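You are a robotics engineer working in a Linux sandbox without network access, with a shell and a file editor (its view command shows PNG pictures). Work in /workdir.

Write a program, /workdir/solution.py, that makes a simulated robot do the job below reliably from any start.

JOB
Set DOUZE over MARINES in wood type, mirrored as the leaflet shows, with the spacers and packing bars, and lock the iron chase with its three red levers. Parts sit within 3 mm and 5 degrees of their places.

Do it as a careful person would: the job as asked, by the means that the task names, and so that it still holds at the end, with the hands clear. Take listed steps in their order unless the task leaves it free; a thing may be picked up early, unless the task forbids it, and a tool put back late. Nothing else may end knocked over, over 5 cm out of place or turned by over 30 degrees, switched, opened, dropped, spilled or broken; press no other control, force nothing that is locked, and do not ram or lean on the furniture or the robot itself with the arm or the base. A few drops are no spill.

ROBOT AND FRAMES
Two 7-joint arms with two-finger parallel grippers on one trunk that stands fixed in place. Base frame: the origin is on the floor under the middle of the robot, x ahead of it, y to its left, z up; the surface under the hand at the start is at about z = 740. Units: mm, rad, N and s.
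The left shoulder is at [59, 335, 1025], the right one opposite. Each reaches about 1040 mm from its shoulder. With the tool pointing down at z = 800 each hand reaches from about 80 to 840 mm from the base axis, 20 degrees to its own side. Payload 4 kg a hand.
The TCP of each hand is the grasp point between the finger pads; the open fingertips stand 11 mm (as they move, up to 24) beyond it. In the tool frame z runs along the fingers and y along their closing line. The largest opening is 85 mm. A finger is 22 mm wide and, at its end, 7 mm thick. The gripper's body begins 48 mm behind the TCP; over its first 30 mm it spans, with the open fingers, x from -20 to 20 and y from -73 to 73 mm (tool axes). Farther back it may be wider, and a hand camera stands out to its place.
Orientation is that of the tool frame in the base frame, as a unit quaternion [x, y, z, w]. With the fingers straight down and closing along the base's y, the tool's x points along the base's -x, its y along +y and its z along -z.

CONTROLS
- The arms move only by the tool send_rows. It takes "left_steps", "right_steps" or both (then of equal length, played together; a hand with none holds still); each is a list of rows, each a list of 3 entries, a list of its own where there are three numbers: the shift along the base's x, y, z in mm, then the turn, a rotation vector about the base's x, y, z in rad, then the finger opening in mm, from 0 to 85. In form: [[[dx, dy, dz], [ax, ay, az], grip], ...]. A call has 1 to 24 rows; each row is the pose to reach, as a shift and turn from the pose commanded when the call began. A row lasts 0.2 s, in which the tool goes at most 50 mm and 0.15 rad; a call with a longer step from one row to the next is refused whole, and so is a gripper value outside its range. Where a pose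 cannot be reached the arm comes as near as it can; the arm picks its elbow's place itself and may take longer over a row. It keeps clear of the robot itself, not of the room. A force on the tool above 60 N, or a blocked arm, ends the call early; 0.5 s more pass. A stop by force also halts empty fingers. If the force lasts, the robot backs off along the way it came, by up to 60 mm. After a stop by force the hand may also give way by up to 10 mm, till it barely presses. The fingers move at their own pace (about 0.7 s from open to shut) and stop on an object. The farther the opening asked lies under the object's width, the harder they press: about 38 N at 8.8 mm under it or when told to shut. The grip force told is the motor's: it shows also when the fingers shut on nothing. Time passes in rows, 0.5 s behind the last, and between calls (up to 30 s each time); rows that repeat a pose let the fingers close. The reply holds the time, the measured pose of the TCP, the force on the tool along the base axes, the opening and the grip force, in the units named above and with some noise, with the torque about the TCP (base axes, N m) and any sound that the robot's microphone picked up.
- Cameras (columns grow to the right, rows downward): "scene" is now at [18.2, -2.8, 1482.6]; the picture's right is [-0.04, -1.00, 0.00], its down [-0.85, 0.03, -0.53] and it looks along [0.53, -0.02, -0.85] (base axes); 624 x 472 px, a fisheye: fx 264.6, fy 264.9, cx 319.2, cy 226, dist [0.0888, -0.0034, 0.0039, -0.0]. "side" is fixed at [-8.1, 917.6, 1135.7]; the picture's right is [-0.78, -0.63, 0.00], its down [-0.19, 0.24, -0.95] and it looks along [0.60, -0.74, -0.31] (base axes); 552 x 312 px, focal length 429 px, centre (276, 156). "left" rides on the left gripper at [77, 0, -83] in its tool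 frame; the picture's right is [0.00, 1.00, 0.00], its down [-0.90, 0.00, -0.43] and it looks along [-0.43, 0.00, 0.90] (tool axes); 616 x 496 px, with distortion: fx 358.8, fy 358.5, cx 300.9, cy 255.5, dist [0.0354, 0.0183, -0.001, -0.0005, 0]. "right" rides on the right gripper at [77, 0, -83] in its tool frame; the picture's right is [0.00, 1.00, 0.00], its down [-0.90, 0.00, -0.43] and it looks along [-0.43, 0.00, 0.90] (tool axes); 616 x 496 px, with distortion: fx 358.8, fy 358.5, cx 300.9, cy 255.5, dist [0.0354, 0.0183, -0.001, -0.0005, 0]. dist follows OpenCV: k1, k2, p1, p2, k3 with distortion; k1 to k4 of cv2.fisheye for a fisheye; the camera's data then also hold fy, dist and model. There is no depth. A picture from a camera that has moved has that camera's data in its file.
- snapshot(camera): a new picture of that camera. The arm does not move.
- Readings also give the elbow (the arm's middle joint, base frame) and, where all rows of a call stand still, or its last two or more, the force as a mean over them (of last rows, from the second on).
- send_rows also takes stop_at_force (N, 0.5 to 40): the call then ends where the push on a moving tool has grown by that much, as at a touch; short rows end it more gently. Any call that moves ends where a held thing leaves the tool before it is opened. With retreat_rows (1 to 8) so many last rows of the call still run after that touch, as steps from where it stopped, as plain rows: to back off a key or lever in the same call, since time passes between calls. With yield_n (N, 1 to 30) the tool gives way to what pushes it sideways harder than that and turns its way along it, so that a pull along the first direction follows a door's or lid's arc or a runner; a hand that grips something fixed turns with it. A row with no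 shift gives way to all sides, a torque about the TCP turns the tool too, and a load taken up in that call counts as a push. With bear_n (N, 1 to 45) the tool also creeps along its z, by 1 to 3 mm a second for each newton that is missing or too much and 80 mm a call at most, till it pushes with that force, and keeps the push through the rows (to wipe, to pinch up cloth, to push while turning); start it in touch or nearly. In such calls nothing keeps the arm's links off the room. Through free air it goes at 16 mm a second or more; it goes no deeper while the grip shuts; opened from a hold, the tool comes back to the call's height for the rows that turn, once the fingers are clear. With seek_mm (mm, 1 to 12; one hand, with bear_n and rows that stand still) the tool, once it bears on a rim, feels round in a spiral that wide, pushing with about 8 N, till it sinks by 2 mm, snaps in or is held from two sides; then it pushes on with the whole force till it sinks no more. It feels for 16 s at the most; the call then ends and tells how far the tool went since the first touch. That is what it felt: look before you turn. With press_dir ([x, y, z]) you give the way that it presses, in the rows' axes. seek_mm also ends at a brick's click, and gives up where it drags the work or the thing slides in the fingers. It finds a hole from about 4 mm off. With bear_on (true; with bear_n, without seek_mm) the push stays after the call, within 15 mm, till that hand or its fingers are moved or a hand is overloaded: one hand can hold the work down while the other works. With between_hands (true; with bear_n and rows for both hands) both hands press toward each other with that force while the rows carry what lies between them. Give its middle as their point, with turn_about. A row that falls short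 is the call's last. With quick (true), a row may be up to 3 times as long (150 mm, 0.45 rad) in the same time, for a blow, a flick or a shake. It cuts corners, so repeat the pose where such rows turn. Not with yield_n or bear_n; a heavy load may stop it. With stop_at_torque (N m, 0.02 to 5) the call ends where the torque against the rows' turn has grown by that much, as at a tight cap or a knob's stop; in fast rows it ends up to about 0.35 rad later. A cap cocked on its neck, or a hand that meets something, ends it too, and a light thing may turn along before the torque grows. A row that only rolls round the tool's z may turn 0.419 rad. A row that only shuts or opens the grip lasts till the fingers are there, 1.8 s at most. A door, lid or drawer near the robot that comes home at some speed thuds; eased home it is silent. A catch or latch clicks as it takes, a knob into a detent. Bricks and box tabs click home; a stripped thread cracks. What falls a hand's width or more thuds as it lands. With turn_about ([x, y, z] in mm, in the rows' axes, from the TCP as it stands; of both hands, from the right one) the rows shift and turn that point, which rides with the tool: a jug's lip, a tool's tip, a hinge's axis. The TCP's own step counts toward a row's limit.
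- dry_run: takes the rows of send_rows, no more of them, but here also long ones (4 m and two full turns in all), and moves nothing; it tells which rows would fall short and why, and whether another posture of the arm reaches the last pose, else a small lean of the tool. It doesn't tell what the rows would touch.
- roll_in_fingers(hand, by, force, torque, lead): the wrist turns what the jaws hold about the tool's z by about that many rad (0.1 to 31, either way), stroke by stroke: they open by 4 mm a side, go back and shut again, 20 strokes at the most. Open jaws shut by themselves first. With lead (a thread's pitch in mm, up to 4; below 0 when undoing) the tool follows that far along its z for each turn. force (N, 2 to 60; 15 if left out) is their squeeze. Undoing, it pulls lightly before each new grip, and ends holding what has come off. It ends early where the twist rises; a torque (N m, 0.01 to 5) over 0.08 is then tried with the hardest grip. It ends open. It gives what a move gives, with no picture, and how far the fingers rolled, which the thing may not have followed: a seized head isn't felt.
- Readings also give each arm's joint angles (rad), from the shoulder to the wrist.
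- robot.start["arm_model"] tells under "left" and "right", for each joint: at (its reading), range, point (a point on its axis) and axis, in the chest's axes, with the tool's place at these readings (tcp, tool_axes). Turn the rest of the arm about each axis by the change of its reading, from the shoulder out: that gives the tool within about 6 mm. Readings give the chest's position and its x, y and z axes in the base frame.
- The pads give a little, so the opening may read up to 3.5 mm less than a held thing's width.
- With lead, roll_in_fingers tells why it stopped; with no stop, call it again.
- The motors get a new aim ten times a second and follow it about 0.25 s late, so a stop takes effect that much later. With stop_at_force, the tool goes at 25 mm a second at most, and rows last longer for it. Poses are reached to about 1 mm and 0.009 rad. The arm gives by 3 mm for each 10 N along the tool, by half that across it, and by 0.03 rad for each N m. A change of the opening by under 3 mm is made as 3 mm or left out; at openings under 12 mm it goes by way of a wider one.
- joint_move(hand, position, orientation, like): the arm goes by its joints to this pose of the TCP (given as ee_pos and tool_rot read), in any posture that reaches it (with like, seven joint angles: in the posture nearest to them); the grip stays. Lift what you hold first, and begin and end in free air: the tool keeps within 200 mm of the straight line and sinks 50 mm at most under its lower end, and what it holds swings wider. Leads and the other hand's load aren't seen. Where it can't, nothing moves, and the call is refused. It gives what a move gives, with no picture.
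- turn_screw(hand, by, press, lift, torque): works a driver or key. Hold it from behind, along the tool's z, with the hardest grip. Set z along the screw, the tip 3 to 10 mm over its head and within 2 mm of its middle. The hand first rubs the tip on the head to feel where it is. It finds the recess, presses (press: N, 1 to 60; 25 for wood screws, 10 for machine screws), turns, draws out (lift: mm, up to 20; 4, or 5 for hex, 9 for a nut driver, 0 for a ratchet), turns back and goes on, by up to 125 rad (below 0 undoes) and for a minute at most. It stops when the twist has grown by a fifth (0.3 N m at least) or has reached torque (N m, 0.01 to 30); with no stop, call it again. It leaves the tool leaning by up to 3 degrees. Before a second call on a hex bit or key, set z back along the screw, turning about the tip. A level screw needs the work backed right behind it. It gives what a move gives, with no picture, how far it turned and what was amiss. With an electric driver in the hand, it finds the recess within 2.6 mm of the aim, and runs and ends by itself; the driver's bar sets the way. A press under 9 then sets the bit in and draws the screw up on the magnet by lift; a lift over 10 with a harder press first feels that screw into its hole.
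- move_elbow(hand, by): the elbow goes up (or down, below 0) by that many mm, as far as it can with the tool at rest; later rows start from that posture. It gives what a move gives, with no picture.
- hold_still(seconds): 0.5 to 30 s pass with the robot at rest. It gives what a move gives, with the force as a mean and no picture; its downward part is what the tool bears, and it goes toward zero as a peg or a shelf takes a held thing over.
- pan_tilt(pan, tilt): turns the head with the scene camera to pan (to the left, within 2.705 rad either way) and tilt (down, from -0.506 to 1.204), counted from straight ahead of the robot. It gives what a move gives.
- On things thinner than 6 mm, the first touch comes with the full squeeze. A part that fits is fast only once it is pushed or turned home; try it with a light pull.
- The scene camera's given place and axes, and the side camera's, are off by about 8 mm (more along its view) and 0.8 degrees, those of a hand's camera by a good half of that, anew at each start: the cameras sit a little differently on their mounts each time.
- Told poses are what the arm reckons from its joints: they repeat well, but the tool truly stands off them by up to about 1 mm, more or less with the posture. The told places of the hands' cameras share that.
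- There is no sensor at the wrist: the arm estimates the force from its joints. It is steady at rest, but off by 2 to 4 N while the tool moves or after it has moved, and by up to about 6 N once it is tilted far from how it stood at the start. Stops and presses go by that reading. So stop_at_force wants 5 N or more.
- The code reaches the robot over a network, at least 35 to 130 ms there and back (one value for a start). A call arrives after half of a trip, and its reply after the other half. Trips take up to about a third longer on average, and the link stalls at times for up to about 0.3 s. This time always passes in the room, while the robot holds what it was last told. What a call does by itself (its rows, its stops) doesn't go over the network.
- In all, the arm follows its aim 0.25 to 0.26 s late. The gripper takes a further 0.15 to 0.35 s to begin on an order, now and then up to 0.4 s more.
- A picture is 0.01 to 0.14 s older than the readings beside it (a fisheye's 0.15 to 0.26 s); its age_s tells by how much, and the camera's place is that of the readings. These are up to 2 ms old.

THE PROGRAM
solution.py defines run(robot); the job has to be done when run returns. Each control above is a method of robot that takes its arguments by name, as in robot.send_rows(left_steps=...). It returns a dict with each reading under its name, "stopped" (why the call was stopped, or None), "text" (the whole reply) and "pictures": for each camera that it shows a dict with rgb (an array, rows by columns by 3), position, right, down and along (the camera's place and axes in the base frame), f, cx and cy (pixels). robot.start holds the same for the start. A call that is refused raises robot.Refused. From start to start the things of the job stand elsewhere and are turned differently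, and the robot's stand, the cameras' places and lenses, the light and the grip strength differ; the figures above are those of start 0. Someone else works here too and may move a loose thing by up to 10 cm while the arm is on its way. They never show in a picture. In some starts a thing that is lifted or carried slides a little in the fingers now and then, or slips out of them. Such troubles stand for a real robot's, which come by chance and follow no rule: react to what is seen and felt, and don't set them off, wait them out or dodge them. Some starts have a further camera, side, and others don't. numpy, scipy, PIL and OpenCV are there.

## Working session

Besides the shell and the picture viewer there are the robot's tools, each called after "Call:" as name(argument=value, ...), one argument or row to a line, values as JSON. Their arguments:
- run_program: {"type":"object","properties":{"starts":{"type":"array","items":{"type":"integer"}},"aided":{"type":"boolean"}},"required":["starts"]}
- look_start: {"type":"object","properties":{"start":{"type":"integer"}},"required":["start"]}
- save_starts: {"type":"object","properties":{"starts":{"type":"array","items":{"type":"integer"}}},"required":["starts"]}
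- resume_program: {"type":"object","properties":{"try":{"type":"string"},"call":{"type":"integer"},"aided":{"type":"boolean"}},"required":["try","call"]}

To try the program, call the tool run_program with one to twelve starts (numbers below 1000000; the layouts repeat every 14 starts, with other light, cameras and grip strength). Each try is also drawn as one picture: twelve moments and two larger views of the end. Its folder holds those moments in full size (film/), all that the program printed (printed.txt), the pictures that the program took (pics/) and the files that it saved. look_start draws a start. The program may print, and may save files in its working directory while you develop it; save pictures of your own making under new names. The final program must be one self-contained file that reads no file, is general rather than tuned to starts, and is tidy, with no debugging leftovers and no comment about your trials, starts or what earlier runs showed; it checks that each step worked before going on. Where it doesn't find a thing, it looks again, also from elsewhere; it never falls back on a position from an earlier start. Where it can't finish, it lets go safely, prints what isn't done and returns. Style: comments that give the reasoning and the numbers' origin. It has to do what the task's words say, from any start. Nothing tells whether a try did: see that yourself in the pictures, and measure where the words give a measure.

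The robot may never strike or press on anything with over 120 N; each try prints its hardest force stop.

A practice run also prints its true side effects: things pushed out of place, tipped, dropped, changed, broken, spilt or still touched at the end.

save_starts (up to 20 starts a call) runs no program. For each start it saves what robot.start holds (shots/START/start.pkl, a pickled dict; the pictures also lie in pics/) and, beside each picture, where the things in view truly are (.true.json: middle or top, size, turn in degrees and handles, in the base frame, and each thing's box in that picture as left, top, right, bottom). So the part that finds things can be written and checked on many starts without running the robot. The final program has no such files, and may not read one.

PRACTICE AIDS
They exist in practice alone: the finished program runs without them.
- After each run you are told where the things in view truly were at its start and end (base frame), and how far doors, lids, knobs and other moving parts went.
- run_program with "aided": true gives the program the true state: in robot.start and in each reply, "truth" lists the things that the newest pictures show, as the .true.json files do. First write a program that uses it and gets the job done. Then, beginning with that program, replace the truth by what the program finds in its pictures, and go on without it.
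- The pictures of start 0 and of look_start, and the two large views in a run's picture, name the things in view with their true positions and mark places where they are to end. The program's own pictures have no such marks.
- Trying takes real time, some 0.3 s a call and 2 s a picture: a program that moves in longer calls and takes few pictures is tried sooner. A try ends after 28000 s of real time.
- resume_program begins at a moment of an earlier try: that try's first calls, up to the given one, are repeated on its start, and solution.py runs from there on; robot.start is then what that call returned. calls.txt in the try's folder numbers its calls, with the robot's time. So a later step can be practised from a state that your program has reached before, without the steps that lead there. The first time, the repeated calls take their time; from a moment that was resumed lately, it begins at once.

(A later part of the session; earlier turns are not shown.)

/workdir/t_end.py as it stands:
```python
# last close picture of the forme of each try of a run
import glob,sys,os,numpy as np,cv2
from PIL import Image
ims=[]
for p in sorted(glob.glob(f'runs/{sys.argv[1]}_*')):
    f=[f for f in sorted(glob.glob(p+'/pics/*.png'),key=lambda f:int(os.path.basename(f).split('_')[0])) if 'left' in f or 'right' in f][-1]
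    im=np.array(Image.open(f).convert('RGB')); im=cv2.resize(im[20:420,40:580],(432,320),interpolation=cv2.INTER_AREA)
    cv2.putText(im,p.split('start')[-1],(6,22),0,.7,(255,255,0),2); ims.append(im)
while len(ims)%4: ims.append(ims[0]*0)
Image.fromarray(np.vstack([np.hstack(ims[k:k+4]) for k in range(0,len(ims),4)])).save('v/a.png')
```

Call:
run_program(
  starts=[100,101,102,103,104,105,106,107,108,109,110,111],
)

```text
start 100: the program ran to its end; ended at 1232 s after 516 calls; force stops 0; side effects: none; picture: runs/020_start100/film.png
truly, at the start (base frame, mm): blank spacer middle [348.0, -206.0, 748.0], turned -101.0 degrees; letter d block middle [489.0, -200.0, 752.0], turned -43.0 degrees; letter o block middle [749.0, 313.0, 752.0], turned -96.0 degrees; letter u block middle [750.0, -245.0, 752.0], turned -109.0 degrees; letter z block middle [647.0, -391.0, 752.0], turned -143.0 degrees; letter e block middle [632.0, -297.0, 752.0], turned 31.0 degrees; blank spacer middle [576.0, -438.0, 748.0], turned 42.0 degrees; letter m block middle [648.0, 330.0, 752.0], turned -53.0 degrees; letter a block middle [410.0, 105.0, 752.0], turned -104.0 degrees; letter r block middle [474.0, 191.0, 752.0], turned -89.0 degrees; letter i block middle [495.0, -59.0, 752.0], turned 28.0 degrees; letter n block middle [483.0, -401.0, 752.0], turned -32.0 degrees; letter e block middle [913.0, -270.0, 752.0], turned -77.0 degrees; letter s block middle [574.0, 398.0, 752.0], turned 119.0 degrees; thin spacing strip middle [774.0, 390.0, 748.0], turned 177.0 degrees; short packing bar middle [422.0, 19.0, 748.0], turned -9.0 degrees
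truly, at the end (base frame, mm): blank spacer middle [686.0, -131.0, 768.0], turned 90.0 degrees; letter d block middle [686.0, -105.0, 772.0], turned -90.0 degrees; letter o block middle [686.0, -77.0, 772.0], turned -90.0 degrees; letter u block middle [686.0, -49.0, 772.0], turned -90.0 degrees; letter z block middle [686.0, -24.0, 772.0], turned -90.0 degrees; letter e block middle [686.0, -1.0, 772.0], turned -90.0 degrees; blank spacer middle [686.0, 23.0, 768.0], turned 90.0 degrees; letter m block middle [642.0, -127.0, 772.0], turned -90.0 degrees; letter a block middle [642.0, -95.0, 772.0], turned -90.0 degrees; letter r block middle [642.0, -67.0, 772.0], turned -90.0 degrees; letter i block middle [642.0, -47.0, 772.0], turned 90.0 degrees; letter n block middle [641.0, -26.0, 772.0], turned -90.0 degrees; letter e block middle [641.0, -1.0, 772.0], turned -90.0 degrees; letter s block middle [642.0, 24.0, 772.0], turned -90.0 degrees; thin spacing strip middle [664.0, -55.0, 768.0], turned 90.0 degrees; short packing bar middle [664.0, 42.0, 768.0], turned -180.0 degrees
DOUZE over MARINES is set and the chase is locked.

start 101: the program ran to its end; ended at 1164 s after 494 calls; force stops 0; side effects: none; picture: runs/020_start101/film.png
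truly, at the start (base frame, mm): blank spacer middle [386.0, -337.0, 748.0], turned 153.0 degrees; letter d block middle [407.0, -59.0, 752.0], turned 62.0 degrees; letter o block middle [326.0, 250.0, 752.0], turned -149.0 degrees; letter u block middle [591.0, -377.0, 752.0], turned 62.0 degrees; letter z block middle [456.0, -390.0, 752.0], turned 136.0 degrees; letter e block middle [563.0, -306.0, 752.0], turned -128.0 degrees; blank spacer middle [317.0, -432.0, 748.0], turned -121.0 degrees; letter m block middle [671.0, 197.0, 752.0], turned 97.0 degrees; letter a block middle [755.0, -13.0, 752.0], turned 174.0 degrees; letter r block middle [675.0, 285.0, 752.0], turned 61.0 degrees; letter i block middle [418.0, 18.0, 752.0], turned -61.0 degrees; letter n block middle [366.0, -198.0, 752.0], turned -144.0 degrees; letter e block middle [632.0, -438.0, 752.0], turned 48.0 degrees; letter s block middle [408.0, 455.0, 752.0], turned -148.0 degrees; thin spacing strip middle [554.0, 376.0, 748.0], turned 23.0 degrees; short packing bar middle [753.0, 235.0, 748.0], turned 59.0 degrees
truly, at the end (base frame, mm): blank spacer middle [636.0, -131.0, 768.0], turned 90.0 degrees; letter d block middle [636.0, -105.0, 772.0], turned -90.0 degrees; letter o block middle [636.0, -77.0, 772.0], turned -90.0 degrees; letter u block middle [636.0, -50.0, 772.0], turned -90.0 degrees; letter z block middle [636.0, -25.0, 772.0], turned -90.0 degrees; letter e block middle [591.0, -1.0, 772.0], turned -90.0 degrees; blank spacer middle [636.0, 22.0, 768.0], turned -90.0 degrees; letter m block middle [591.0, -127.0, 772.0], turned -90.0 degrees; letter a block middle [591.0, -95.0, 772.0], turned -90.0 degrees; letter r block middle [591.0, -67.0, 772.0], turned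 -90.0 degrees; letter i block middle [591.0, -47.0, 772.0], turned 90.0 degrees; letter n block middle [592.0, -26.0, 772.0], turned 90.0 degrees; letter e block middle [636.0, -2.0, 772.0], turned -90.0 degrees; letter s block middle [592.0, 23.0, 772.0], turned -90.0 degrees; thin spacing strip middle [614.0, -54.0, 768.0], turned 90.0 degrees; short packing bar middle [613.0, 41.0, 768.0], turned 0.0 degrees
DOUZE over MARINES is set and the chase is locked.

start 102: the program ran to its end; ended at 1174 s after 484 calls; force stops 0; side effects: none; picture: runs/020_start102/film.png
truly, at the start (base frame, mm): blank spacer middle [450.0, 3.0, 748.0], turned -17.0 degrees; letter d block middle [703.0, -246.0, 752.0], turned 162.0 degrees; letter o block middle [401.0, 65.0, 752.0], turned -70.0 degrees; letter u block middle [524.0, -470.0, 752.0], turned -114.0 degrees; letter z block middle [386.0, -84.0, 752.0], turned 111.0 degrees; letter e block middle [402.0, -11.0, 752.0], turned 13.0 degrees; blank spacer middle [587.0, -221.0, 748.0], turned 93.0 degrees; letter m block middle [454.0, 429.0, 752.0], turned 121.0 degrees; letter a block middle [559.0, 308.0, 752.0], turned -48.0 degrees; letter r block middle [624.0, 405.0, 752.0], turned 176.0 degrees; letter i block middle [413.0, 133.0, 752.0], turned -3.0 degrees; letter n block middle [808.0, -327.0, 752.0], turned 79.0 degrees; letter e block middle [590.0, -420.0, 752.0], turned -24.0 degrees; letter s block middle [423.0, 254.0, 752.0], turned -152.0 degrees; thin spacing strip middle [662.0, 458.0, 748.0], turned -5.0 degrees; short packing bar middle [734.0, 271.0, 748.0], turned -79.0 degrees
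truly, at the end (base frame, mm): blank spacer middle [636.0, 22.0, 768.0], turned 90.0 degrees; letter d block middle [636.0, -105.0, 772.0], turned -90.0 degrees; letter o block middle [636.0, -77.0, 772.0], turned 90.0 degrees; letter u block middle [636.0, -50.0, 772.0], turned -90.0 degrees; letter z block middle [636.0, -25.0, 772.0], turned -90.0 degrees; letter e block middle [591.0, -1.0, 772.0], turned -90.0 degrees; blank spacer middle [636.0, -131.0, 768.0], turned -90.0 degrees; letter m block middle [592.0, -127.0, 772.0], turned -90.0 degrees; letter a block middle [591.0, -95.0, 772.0], turned -90.0 degrees; letter r block middle [592.0, -67.0, 772.0], turned -90.0 degrees; letter i block middle [591.0, -47.0, 772.0], turned 90.0 degrees; letter n block middle [591.0, -26.0, 772.0], turned -90.0 degrees; letter e block middle [636.0, -2.0, 772.0], turned -90.0 degrees; letter s block middle [592.0, 23.0, 772.0], turned -90.0 degrees; thin spacing strip middle [614.0, -53.0, 768.0], turned -90.0 degrees; short packing bar middle [614.0, 42.0, 768.0], turned 1.0 degrees
DOUZE over MARINES is set and the chase is locked.

start 103: the program ran to its end; ended at 1128 s after 494 calls; force stops 0; side effects: none; picture: runs/020_start103/film.png
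truly, at the start (base frame, mm): blank spacer middle [727.0, -328.0, 748.0], turned -25.0 degrees; letter d block middle [306.0, -190.0, 752.0], turned 101.0 degrees; letter o block middle [620.0, 164.0, 752.0], turned 91.0 degrees; letter u block middle [607.0, -463.0, 752.0], turned 0.0 degrees; letter z block middle [351.0, -246.0, 752.0], turned 90.0 degrees; letter e block middle [457.0, -13.0, 752.0], turned -157.0 degrees; blank spacer middle [668.0, -228.0, 748.0], turned 117.0 degrees; letter m block middle [702.0, 405.0, 752.0], turned 33.0 degrees; letter a block middle [382.0, 16.0, 752.0], turned -174.0 degrees; letter r block middle [802.0, 261.0, 752.0], turned 124.0 degrees; letter i block middle [526.0, 346.0, 752.0], turned -4.0 degrees; letter n block middle [791.0, -392.0, 752.0], turned 86.0 degrees; letter e block middle [428.0, -374.0, 752.0], turned -154.0 degrees; letter s block middle [478.0, 152.0, 752.0], turned -54.0 degrees; thin spacing strip middle [713.0, 275.0, 748.0], turned -76.0 degrees; short packing bar middle [482.0, 479.0, 748.0], turned 164.0 degrees
truly, at the end (base frame, mm): blank spacer middle [636.0, -131.0, 768.0], turned -90.0 degrees; letter d block middle [636.0, -105.0, 772.0], turned -90.0 degrees; letter o block middle [636.0, -77.0, 772.0], turned 90.0 degrees; letter u block middle [636.0, -49.0, 772.0], turned -90.0 degrees; letter z block middle [636.0, -24.0, 772.0], turned -90.0 degrees; letter e block middle [591.0, -1.0, 772.0], turned -90.0 degrees; blank spacer middle [636.0, 23.0, 768.0], turned -90.0 degrees; letter m block middle [592.0, -127.0, 772.0], turned -90.0 degrees; letter a block middle [592.0, -95.0, 772.0], turned -90.0 degrees; letter r block middle [591.0, -67.0, 772.0], turned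 -90.0 degrees; letter i block middle [592.0, -47.0, 772.0], turned -90.0 degrees; letter n block middle [591.0, -26.0, 772.0], turned -90.0 degrees; letter e block middle [636.0, -1.0, 772.0], turned -90.0 degrees; letter s block middle [592.0, 23.0, 772.0], turned -90.0 degrees; thin spacing strip middle [614.0, -54.0, 768.0], turned -90.0 degrees; short packing bar middle [614.0, 42.0, 768.0], turned -180.0 degrees
DOUZE over MARINES is set and the chase is locked.

start 104: the program ran to its end; ended at 1286 s after 527 calls; force stops 0; side effects: none; picture: runs/020_start104/film.png
truly, at the start (base frame, mm): blank spacer middle [420.0, -98.0, 748.0], turned 2.0 degrees; letter d block middle [666.0, -257.0, 752.0], turned 157.0 degrees; letter o block middle [685.0, 285.0, 752.0], turned 157.0 degrees; letter u block middle [500.0, -337.0, 752.0], turned 122.0 degrees; letter z block middle [562.0, -181.0, 752.0], turned 0.0 degrees; letter e block middle [331.0, -145.0, 752.0], turned 137.0 degrees; blank spacer middle [595.0, -303.0, 748.0], turned -25.0 degrees; letter m block middle [596.0, 359.0, 752.0], turned 137.0 degrees; letter a block middle [323.0, 67.0, 752.0], turned 91.0 degrees; letter r block middle [661.0, 490.0, 752.0], turned -95.0 degrees; letter i block middle [426.0, 130.0, 752.0], turned 11.0 degrees; letter n block middle [740.0, 53.0, 752.0], turned -19.0 degrees; letter e block middle [452.0, -32.0, 752.0], turned -11.0 degrees; letter s block middle [721.0, 177.0, 752.0], turned -101.0 degrees; thin spacing strip middle [368.0, 314.0, 748.0], turned -61.0 degrees; short packing bar middle [837.0, 355.0, 748.0], turned 153.0 degrees
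truly, at the end (base frame, mm): blank spacer middle [636.0, 72.0, 768.0], turned 90.0 degrees; letter d block middle [636.0, -55.0, 772.0], turned -90.0 degrees; letter o block middle [636.0, -27.0, 772.0], turned 90.0 degrees; letter u block middle [636.0, 0.0, 772.0], turned -90.0 degrees; letter z block middle [636.0, 25.0, 772.0], turned -90.0 degrees; letter e block middle [591.0, 49.0, 772.0], turned -90.0 degrees; blank spacer middle [636.0, -81.0, 768.0], turned 90.0 degrees; letter m block middle [591.0, -77.0, 772.0], turned -90.0 degrees; letter a block middle [591.0, -45.0, 772.0], turned -90.0 degrees; letter r block middle [591.0, -17.0, 772.0], turned -90.0 degrees; letter i block middle [592.0, 3.0, 772.0], turned -90.0 degrees; letter n block middle [592.0, 24.0, 772.0], turned -90.0 degrees; letter e block middle [636.0, 48.0, 772.0], turned -90.0 degrees; letter s block middle [592.0, 73.0, 772.0], turned -90.0 degrees; thin spacing strip middle [614.0, -5.0, 768.0], turned -90.0 degrees; short packing bar middle [614.0, 92.0, 768.0], turned -180.0 degrees
DOUZE over MARINES is set and the chase is locked.

start 105: the program ran to its end; ended at 1112 s after 475 calls; force stops 0; side effects: none; picture: runs/020_start105/film.png
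truly, at the start (base frame, mm): blank spacer middle [723.0, -234.0, 748.0], turned -170.0 degrees; letter d block middle [385.0, -307.0, 752.0], turned 63.0 degrees; letter o block middle [540.0, 381.0, 752.0], turned -72.0 degrees; letter u block middle [510.0, -278.0, 752.0], turned 176.0 degrees; letter z block middle [593.0, -398.0, 752.0], turned 146.0 degrees; letter e block middle [593.0, -246.0, 752.0], turned 54.0 degrees; blank spacer middle [356.0, -224.0, 748.0], turned 156.0 degrees; letter m block middle [429.0, 391.0, 752.0], turned -126.0 degrees; letter a block middle [501.0, 181.0, 752.0], turned -50.0 degrees; letter r block middle [660.0, 234.0, 752.0], turned -156.0 degrees; letter i block middle [740.0, 27.0, 752.0], turned -52.0 degrees; letter n block middle [378.0, -121.0, 752.0], turned -109.0 degrees; letter e block middle [431.0, -173.0, 752.0], turned -160.0 degrees; letter s block middle [787.0, 308.0, 752.0], turned 151.0 degrees; thin spacing strip middle [714.0, 156.0, 748.0], turned 87.0 degrees; short packing bar middle [669.0, 326.0, 748.0], turned -44.0 degrees
truly, at the end (base frame, mm): blank spacer middle [636.0, -131.0, 768.0], turned 90.0 degrees; letter d block middle [636.0, -105.0, 772.0], turned -90.0 degrees; letter o block middle [636.0, -77.0, 772.0], turned 90.0 degrees; letter u block middle [636.0, -50.0, 772.0], turned -90.0 degrees; letter z block middle [636.0, -24.0, 772.0], turned -90.0 degrees; letter e block middle [636.0, -1.0, 772.0], turned -90.0 degrees; blank spacer middle [636.0, 23.0, 768.0], turned -90.0 degrees; letter m block middle [591.0, -127.0, 772.0], turned -90.0 degrees; letter a block middle [592.0, -95.0, 772.0], turned -90.0 degrees; letter r block middle [591.0, -67.0, 772.0], turned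 -90.0 degrees; letter i block middle [592.0, -47.0, 772.0], turned -90.0 degrees; letter n block middle [592.0, -26.0, 772.0], turned 90.0 degrees; letter e block middle [591.0, -1.0, 772.0], turned -90.0 degrees; letter s block middle [592.0, 23.0, 772.0], turned -89.0 degrees; thin spacing strip middle [614.0, -54.0, 768.0], turned -90.0 degrees; short packing bar middle [613.0, 42.0, 768.0], turned 0.0 degrees
DOUZE over MARINES is set and the chase is locked.

start 106: the program ran to its end; ended at 1358 s after 557 calls; force stops 0; side effects: none; picture: runs/020_start106/film.png
truly, at the start (base frame, mm): blank spacer middle [787.0, -266.0, 748.0], turned -116.0 degrees; letter d block middle [679.0, -596.0, 752.0], turned 124.0 degrees; letter o block middle [538.0, 128.0, 752.0], turned 16.0 degrees; letter u block middle [847.0, -494.0, 752.0], turned 94.0 degrees; letter z block middle [582.0, -369.0, 752.0], turned 111.0 degrees; letter e block middle [639.0, -324.0, 752.0], turned 81.0 degrees; blank spacer middle [674.0, -518.0, 748.0], turned 101.0 degrees; letter m block middle [631.0, 117.0, 752.0], turned -155.0 degrees; letter a block middle [466.0, -7.0, 752.0], turned -174.0 degrees; letter r block middle [443.0, 357.0, 752.0], turned 94.0 degrees; letter i block middle [523.0, 320.0, 752.0], turned 104.0 degrees; letter n block middle [385.0, -435.0, 752.0], turned -178.0 degrees; letter e block middle [676.0, -427.0, 752.0], turned -137.0 degrees; letter s block middle [529.0, 28.0, 752.0], turned -90.0 degrees; thin spacing strip middle [552.0, 255.0, 748.0], turned -3.0 degrees; short packing bar middle [761.0, 215.0, 748.0], turned 23.0 degrees
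truly, at the end (base frame, mm): blank spacer middle [736.0, -28.0, 768.0], turned 90.0 degrees; letter d block middle [736.0, -155.0, 772.0], turned -90.0 degrees; letter o block middle [736.0, -127.0, 772.0], turned -90.0 degrees; letter u block middle [736.0, -100.0, 772.0], turned -90.0 degrees; letter z block middle [736.0, -75.0, 772.0], turned -90.0 degrees; letter e block middle [692.0, -51.0, 772.0], turned -90.0 degrees; blank spacer middle [736.0, -181.0, 768.0], turned 90.0 degrees; letter m block middle [692.0, -177.0, 772.0], turned -90.0 degrees; letter a block middle [691.0, -145.0, 772.0], turned -90.0 degrees; letter r block middle [692.0, -117.0, 772.0], turned -90.0 degrees; letter i block middle [691.0, -97.0, 772.0], turned -90.0 degrees; letter n block middle [691.0, -76.0, 772.0], turned -90.0 degrees; letter e block middle [736.0, -52.0, 772.0], turned -90.0 degrees; letter s block middle [692.0, -27.0, 772.0], turned -91.0 degrees; thin spacing strip middle [714.0, -104.0, 768.0], turned 90.0 degrees; short packing bar middle [714.0, -8.0, 768.0], turned 1.0 degrees
DOUZE over MARINES is set and the chase is locked.

start 107: the program ran to its end; ended at 1241 s after 533 calls; force stops 0; side effects: none; picture: runs/020_start107/film.png
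truly, at the start (base frame, mm): blank spacer middle [569.0, -453.0, 748.0], turned 162.0 degrees; letter d block middle [560.0, -99.0, 752.0], turned 48.0 degrees; letter o block middle [515.0, 381.0, 752.0], turned 38.0 degrees; letter u block middle [811.0, -107.0, 752.0], turned -64.0 degrees; letter z block middle [663.0, -181.0, 752.0], turned -100.0 degrees; letter e block middle [740.0, -416.0, 752.0], turned -70.0 degrees; blank spacer middle [529.0, -196.0, 748.0], turned -69.0 degrees; letter m block middle [459.0, 16.0, 752.0], turned 161.0 degrees; letter a block middle [711.0, 267.0, 752.0], turned 140.0 degrees; letter r block middle [580.0, 422.0, 752.0], turned 166.0 degrees; letter i block middle [526.0, 131.0, 752.0], turned 72.0 degrees; letter n block middle [533.0, -22.0, 752.0], turned 98.0 degrees; letter e block middle [741.0, -142.0, 752.0], turned 109.0 degrees; letter s block middle [572.0, 504.0, 752.0], turned -180.0 degrees; thin spacing strip middle [661.0, 465.0, 748.0], turned 107.0 degrees; short packing bar middle [855.0, 12.0, 748.0], turned 98.0 degrees
truly, at the end (base frame, mm): blank spacer middle [736.0, -31.0, 768.0], turned 90.0 degrees; letter d block middle [736.0, -5.0, 772.0], turned -90.0 degrees; letter o block middle [736.0, 23.0, 772.0], turned 90.0 degrees; letter u block middle [736.0, 51.0, 772.0], turned -90.0 degrees; letter z block middle [736.0, 76.0, 772.0], turned -90.0 degrees; letter e block middle [736.0, 99.0, 772.0], turned -90.0 degrees; blank spacer middle [736.0, 123.0, 768.0], turned -90.0 degrees; letter m block middle [692.0, -27.0, 772.0], turned -90.0 degrees; letter a block middle [692.0, 5.0, 772.0], turned -90.0 degrees; letter r block middle [692.0, 33.0, 772.0], turned -90.0 degrees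; letter i block middle [692.0, 53.0, 772.0], turned 90.0 degrees; letter n block middle [691.0, 74.0, 772.0], turned 90.0 degrees; letter e block middle [691.0, 99.0, 772.0], turned -90.0 degrees; letter s block middle [691.0, 123.0, 772.0], turned -90.0 degrees; thin spacing strip middle [714.0, 45.0, 768.0], turned 90.0 degrees; short packing bar middle [714.0, 142.0, 768.0], turned -179.0 degrees
DOUZE over MARINES is set and the chase is locked.

start 108: the program ran to its end; ended at 1901 s after 754 calls; force stops 0; side effects: none; picture: runs/020_start108/film.png
truly, at the start (base frame, mm): blank spacer middle [774.0, -44.0, 748.0], turned -67.0 degrees; letter d block middle [479.0, -97.0, 752.0], turned 3.0 degrees; letter o block middle [423.0, 201.0, 752.0], turned -43.0 degrees; letter u block middle [582.0, -225.0, 752.0], turned 30.0 degrees; letter z block middle [535.0, -346.0, 752.0], turned -125.0 degrees; letter e block middle [845.0, -351.0, 752.0], turned 104.0 degrees; blank spacer middle [452.0, -250.0, 748.0], turned 151.0 degrees; letter m block middle [756.0, 216.0, 752.0], turned -104.0 degrees; letter a block middle [453.0, 18.0, 752.0], turned 179.0 degrees; letter r block middle [818.0, 325.0, 752.0], turned 59.0 degrees; letter i block middle [879.0, 234.0, 752.0], turned 103.0 degrees; letter n block middle [782.0, -192.0, 752.0], turned 68.0 degrees; letter e block middle [690.0, -239.0, 752.0], turned 51.0 degrees; letter s block middle [577.0, 302.0, 752.0], turned -13.0 degrees; thin spacing strip middle [584.0, 448.0, 748.0], turned -83.0 degrees; short packing bar middle [577.0, 148.0, 748.0], turned 0.0 degrees
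truly, at the end (base frame, mm): blank spacer middle [686.0, 23.0, 768.0], turned -90.0 degrees; letter d block middle [686.0, -105.0, 772.0], turned -90.0 degrees; letter o block middle [686.0, -77.0, 772.0], turned 90.0 degrees; letter u block middle [686.0, -49.0, 772.0], turned -90.0 degrees; letter z block middle [686.0, -24.0, 772.0], turned -90.0 degrees; letter e block middle [642.0, -1.0, 772.0], turned -90.0 degrees; blank spacer middle [686.0, -131.0, 768.0], turned -90.0 degrees; letter m block middle [642.0, -127.0, 772.0], turned -90.0 degrees; letter a block middle [641.0, -95.0, 772.0], turned -90.0 degrees; letter r block middle [642.0, -67.0, 772.0], turned -90.0 degrees; letter i block middle [641.0, -47.0, 772.0], turned -90.0 degrees; letter n block middle [641.0, -26.0, 772.0], turned 90.0 degrees; letter e block middle [686.0, -1.0, 772.0], turned -90.0 degrees; letter s block middle [642.0, 23.0, 772.0], turned -90.0 degrees; thin spacing strip middle [664.0, -54.0, 768.0], turned 90.0 degrees; short packing bar middle [664.0, 42.0, 768.0], turned -180.0 degrees
DOUZE over MARINES is set and the chase is locked.

start 109: the program ran to its end; ended at 1247 s after 520 calls; force stops 0; side effects: none; picture: runs/020_start109/film.png
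truly, at the start (base frame, mm): blank spacer middle [568.0, -287.0, 748.0], turned 9.0 degrees; letter d block middle [442.0, 18.0, 752.0], turned 122.0 degrees; letter o block middle [454.0, 383.0, 752.0], turned -169.0 degrees; letter u block middle [500.0, -402.0, 752.0], turned -5.0 degrees; letter z block middle [499.0, -212.0, 752.0], turned -119.0 degrees; letter e block middle [379.0, -18.0, 752.0], turned -153.0 degrees; blank spacer middle [590.0, -509.0, 748.0], turned 137.0 degrees; letter m block middle [396.0, 145.0, 752.0], turned 48.0 degrees; letter a block middle [668.0, 446.0, 752.0], turned -93.0 degrees; letter r block middle [622.0, 378.0, 752.0], turned 29.0 degrees; letter i block middle [459.0, 93.0, 752.0], turned 163.0 degrees; letter n block middle [711.0, -393.0, 752.0], turned -70.0 degrees; letter e block middle [346.0, -214.0, 752.0], turned -162.0 degrees; letter s block middle [482.0, 445.0, 752.0], turned 8.0 degrees; thin spacing strip middle [712.0, 318.0, 748.0], turned -61.0 degrees; short packing bar middle [793.0, 164.0, 748.0], turned -87.0 degrees
truly, at the end (base frame, mm): blank spacer middle [686.0, 73.0, 768.0], turned 90.0 degrees; letter d block middle [686.0, -55.0, 772.0], turned -90.0 degrees; letter o block middle [686.0, -27.0, 772.0], turned -90.0 degrees; letter u block middle [686.0, 1.0, 772.0], turned -90.0 degrees; letter z block middle [686.0, 26.0, 772.0], turned -90.0 degrees; letter e block middle [686.0, 49.0, 772.0], turned -90.0 degrees; blank spacer middle [686.0, -81.0, 768.0], turned 90.0 degrees; letter m block middle [642.0, -77.0, 772.0], turned -90.0 degrees; letter a block middle [642.0, -45.0, 772.0], turned -90.0 degrees; letter r block middle [642.0, -17.0, 772.0], turned -90.0 degrees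; letter i block middle [642.0, 3.0, 772.0], turned 90.0 degrees; letter n block middle [642.0, 24.0, 772.0], turned 90.0 degrees; letter e block middle [642.0, 49.0, 772.0], turned -90.0 degrees; letter s block middle [642.0, 73.0, 772.0], turned -90.0 degrees; thin spacing strip middle [664.0, -5.0, 768.0], turned -90.0 degrees; short packing bar middle [664.0, 92.0, 768.0], turned -180.0 degrees
DOUZE over MARINES is set and the chase is locked.

start 110: the program ran to its end; ended at 1098 s after 482 calls; force stops 0; side effects: none; picture: runs/020_start110/film.png
truly, at the start (base frame, mm): blank spacer middle [755.0, -107.0, 748.0], turned -152.0 degrees; letter d block middle [699.0, -238.0, 752.0], turned 65.0 degrees; letter o block middle [418.0, 276.0, 752.0], turned 24.0 degrees; letter u block middle [615.0, -533.0, 752.0], turned 5.0 degrees; letter z block middle [482.0, -323.0, 752.0], turned 4.0 degrees; letter e block middle [441.0, -523.0, 752.0], turned -7.0 degrees; blank spacer middle [356.0, -196.0, 748.0], turned 34.0 degrees; letter m block middle [606.0, 188.0, 752.0], turned -109.0 degrees; letter a block middle [797.0, 205.0, 752.0], turned -66.0 degrees; letter r block middle [421.0, 145.0, 752.0], turned -143.0 degrees; letter i block middle [438.0, 35.0, 752.0], turned 138.0 degrees; letter n block middle [426.0, -133.0, 752.0], turned 25.0 degrees; letter e block middle [601.0, -220.0, 752.0], turned 128.0 degrees; letter s block middle [671.0, 435.0, 752.0], turned -159.0 degrees; thin spacing strip middle [479.0, 441.0, 748.0], turned -37.0 degrees; short packing bar middle [556.0, 323.0, 748.0], turned -31.0 degrees
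truly, at the end (base frame, mm): blank spacer middle [636.0, 22.0, 768.0], turned -90.0 degrees; letter d block middle [636.0, -105.0, 772.0], turned -90.0 degrees; letter o block middle [636.0, -77.0, 772.0], turned 90.0 degrees; letter u block middle [636.0, -49.0, 772.0], turned -90.0 degrees; letter z block middle [636.0, -24.0, 772.0], turned -90.0 degrees; letter e block middle [636.0, -1.0, 772.0], turned -90.0 degrees; blank spacer middle [636.0, -131.0, 768.0], turned -90.0 degrees; letter m block middle [592.0, -127.0, 772.0], turned -90.0 degrees; letter a block middle [592.0, -95.0, 772.0], turned -90.0 degrees; letter r block middle [592.0, -67.0, 772.0], turned -90.0 degrees; letter i block middle [592.0, -47.0, 772.0], turned -90.0 degrees; letter n block middle [592.0, -26.0, 772.0], turned -90.0 degrees; letter e block middle [592.0, -1.0, 772.0], turned -90.0 degrees; letter s block middle [592.0, 23.0, 772.0], turned -91.0 degrees; thin spacing strip middle [614.0, -53.0, 768.0], turned -90.0 degrees; short packing bar middle [614.0, 42.0, 768.0], turned 1.0 degrees
DOUZE over MARINES is set and the chase is locked.

start 111: the program ran to its end; ended at 1223 s after 515 calls; force stops 0; side effects: none; picture: runs/020_start111/film.png
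truly, at the start (base frame, mm): blank spacer middle [684.0, -236.0, 748.0], turned -136.0 degrees; letter d block middle [444.0, -3.0, 752.0], turned -164.0 degrees; letter o block middle [583.0, 502.0, 752.0], turned -156.0 degrees; letter u block middle [594.0, -451.0, 752.0], turned 46.0 degrees; letter z block middle [572.0, -317.0, 752.0], turned -38.0 degrees; letter e block middle [789.0, 55.0, 752.0], turned -135.0 degrees; blank spacer middle [528.0, -224.0, 748.0], turned -69.0 degrees; letter m block middle [479.0, 56.0, 752.0], turned 28.0 degrees; letter a block middle [772.0, 205.0, 752.0], turned -7.0 degrees; letter r block middle [536.0, 386.0, 752.0], turned 134.0 degrees; letter i block middle [801.0, 301.0, 752.0], turned -165.0 degrees; letter n block middle [518.0, -141.0, 752.0], turned -149.0 degrees; letter e block middle [710.0, -362.0, 752.0], turned -107.0 degrees; letter s block middle [632.0, 404.0, 752.0], turned 120.0 degrees; thin spacing strip middle [771.0, 385.0, 748.0], turned -179.0 degrees; short packing bar middle [695.0, 254.0, 748.0], turned -129.0 degrees
truly, at the end (base frame, mm): blank spacer middle [686.0, -81.0, 768.0], turned 90.0 degrees; letter d block middle [686.0, -55.0, 772.0], turned -90.0 degrees; letter o block middle [686.0, -27.0, 772.0], turned 90.0 degrees; letter u block middle [686.0, 1.0, 772.0], turned -90.0 degrees; letter z block middle [686.0, 26.0, 772.0], turned -90.0 degrees; letter e block middle [642.0, 49.0, 772.0], turned -90.0 degrees; blank spacer middle [686.0, 73.0, 768.0], turned -90.0 degrees; letter m block middle [642.0, -77.0, 772.0], turned -90.0 degrees; letter a block middle [642.0, -45.0, 772.0], turned -90.0 degrees; letter r block middle [641.0, -17.0, 772.0], turned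 -90.0 degrees; letter i block middle [641.0, 3.0, 772.0], turned -90.0 degrees; letter n block middle [641.0, 24.0, 772.0], turned -90.0 degrees; letter e block middle [686.0, 49.0, 772.0], turned -90.0 degrees; letter s block middle [642.0, 73.0, 772.0], turned -90.0 degrees; thin spacing strip middle [664.0, -5.0, 768.0], turned 90.0 degrees; short packing bar middle [664.0, 92.0, 768.0], turned 0.0 degrees
DOUZE over MARINES is set and the chase is locked.
```

```bash
cd /workdir && export OMP_NUM_THREADS=1 && python t_end.py 020 && ls runs/020_start108 && head -5 runs/020_start108/calls.txt | cut -c1-200 && sed -n 100,112p runs/020_start108/calls.txt | cut -c1-200; for d in runs/020_*; do echo "$d left-tool: $(grep -c 'left the tool' $d/calls.txt) pics: $(ls $d/pics/*.png | wc -l)"; done; cat runs/020_start108/printed.txt | cut -c1-200 | tail -3
```

```text
calls.txt
film
film.png
pics
printed.txt
solution.py
1 2.6 s joint_move
2 5.4 s joint_move
3 6.5 s pan_tilt
4 7.5 s hold_still
5 7.6 s snapshot
100 253.2 s send_rows
101 254.8 s send_rows
102 254.8 s snapshot
103 258.7 s send_rows
104 261.9 s send_rows
105 265.1 s send_rows
106 267.4 s send_rows
107 269.0 s send_rows
108 269.1 s snapshot
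109 274.3 s send_rows
110 275.3 s send_rows
111 275.3 s snapshot
112 278.2 s send_rows
runs/020_start100 left-tool: 0 pics: 104
runs/020_start101 left-tool: 0 pics: 97
runs/020_start102 left-tool: 0 pics: 95
runs/020_start103 left-tool: 0 pics: 99
runs/020_start104 left-tool: 0 pics: 107
runs/020_start105 left-tool: 0 pics: 93
runs/020_start106 left-tool: 0 pics: 112
runs/020_start107 left-tool: 0 pics: 101
runs/020_start108 left-tool: 0 pics: 126
runs/020_start109 left-tool: 0 pics: 104
runs/020_start110 left-tool: 0 pics: 98
runs/020_start111 left-tool: 0 pics: 96
DOUZE over MARINES is set and the chase is locked.
```

View /workdir/v/a.png

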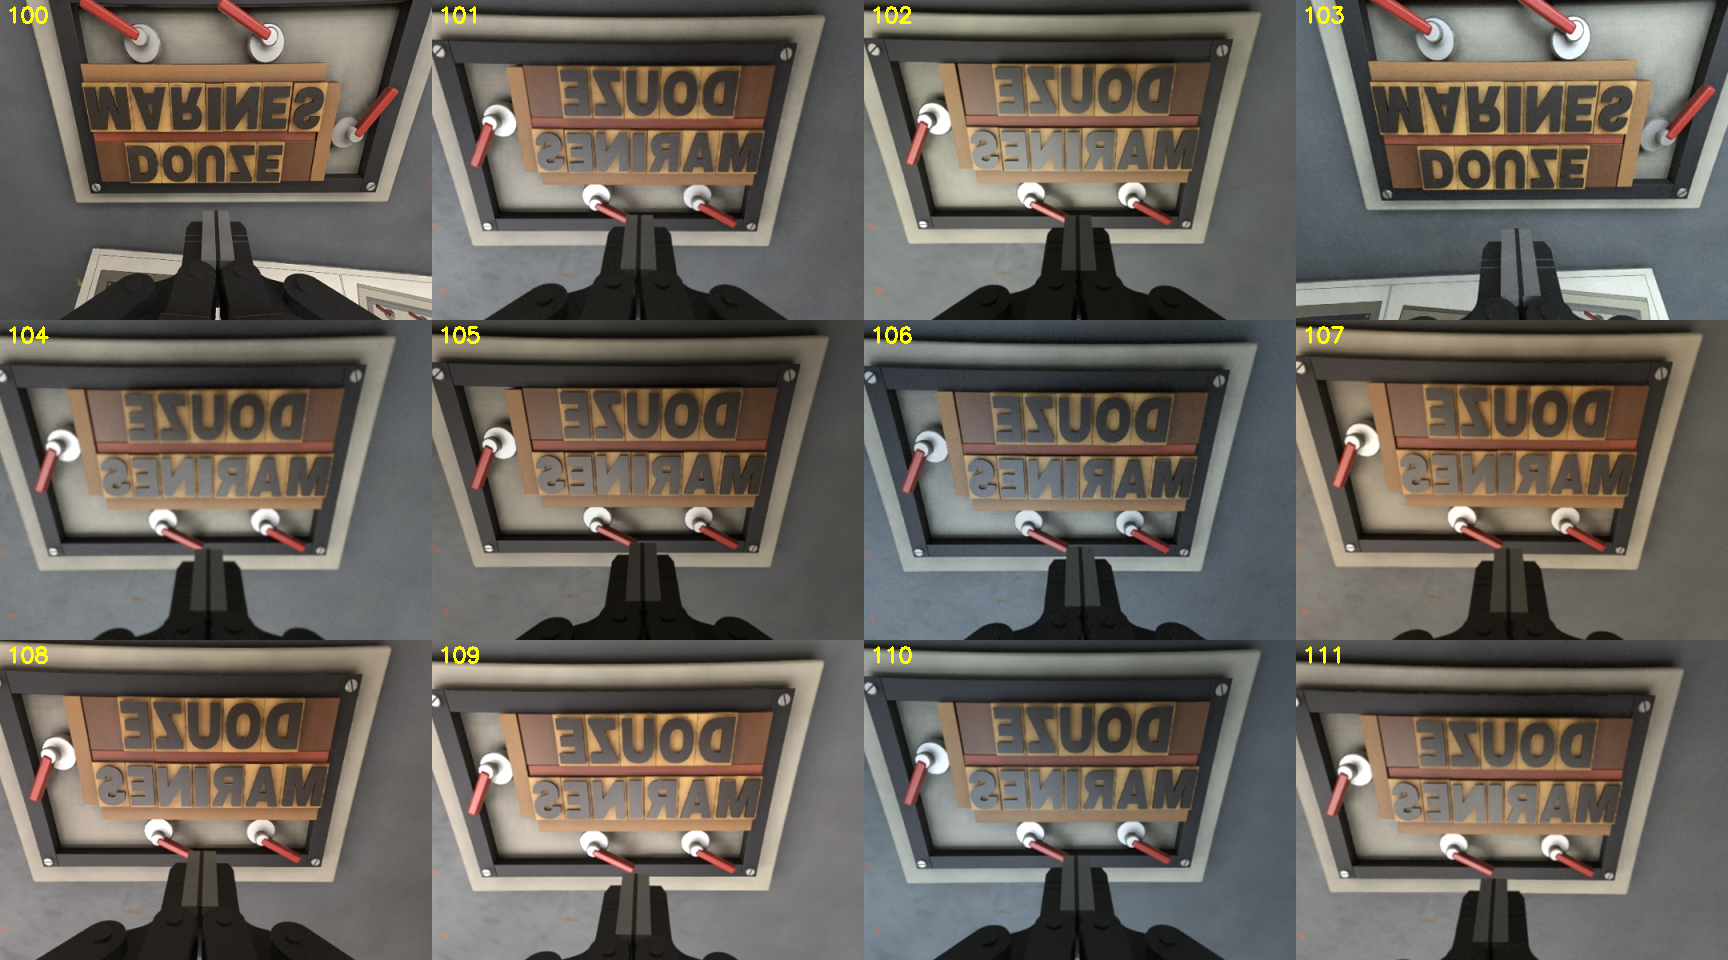

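```bash
cd /workdir && ls runs/020_start108/pics | sed -n '9,14p'; cat runs/020_start108/pics/$(ls runs/020_start108/pics | grep json | sed -n 30p) | head -c 700; echo; awk '{print $4}' runs/020_start108/calls.txt | sort | uniq -c; cat > t_sheet.py <<'E'
import glob,sys,os,numpy as np,cv2
from PIL import Image
p='runs/'+sys.argv[1]; a,b=int(sys.argv[2]),int(sys.argv[3]); n=int(sys.argv[4]) if len(sys.argv)>4 else 9
F=[f for f in sorted(glob.glob(p+'/pics/*.png'),key=lambda f:int(os.path.basename(f).split('_')[0])) if ('left' in f or 'right' in f) and '/000_' not in f]
T=[l.split() for l in open(p+'/calls.txt') if 'snapshot' in l]; T=T[len(T)-len(F):]
w=1800//n; ims=[]
for i in range(a,min(b,len(F))):
    im=cv2.resize(np.array(Image.open(F[i]).convert('RGB')),(w,w*4//5),interpolation=cv2.INTER_AREA)
    cv2.putText(im,f"{i} c{T[i][0]} {'L' if 'left' in F[i] else 'R'}",(3,13),0,.45,(255,255,0),1); ims.append(im)
while len(ims)%n: ims.append(ims[0]*0)
Image.fromarray(np.vstack([np.hstack(ims[k:k+n]) for k in range(0,len(ims),n)])).save('v/a.png')
E
python t_sheet.py 020_start108 50 122
```

```text
006_scene.json
006_scene.png
009_left.json
009_left.png
011_left.json
011_left.png
{"position": [353.2, 170.6, 1012.2], "right": [-0.5008, 0.8655, -0.0004], "down": [0.7811, 0.4521, 0.4307], "along": [0.3729, 0.2154, -0.9025], "f": 358.8, "cx": 300.9, "cy": 255.5, "fy": 358.5, "dist": [0.0354, 0.0183, -0.001, -0.0005, 0], "model": "radial", "age_s": 0.027}
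      1 hold_still
      2 joint_move
      1 pan_tilt
    628 send_rows
    122 snapshot
```

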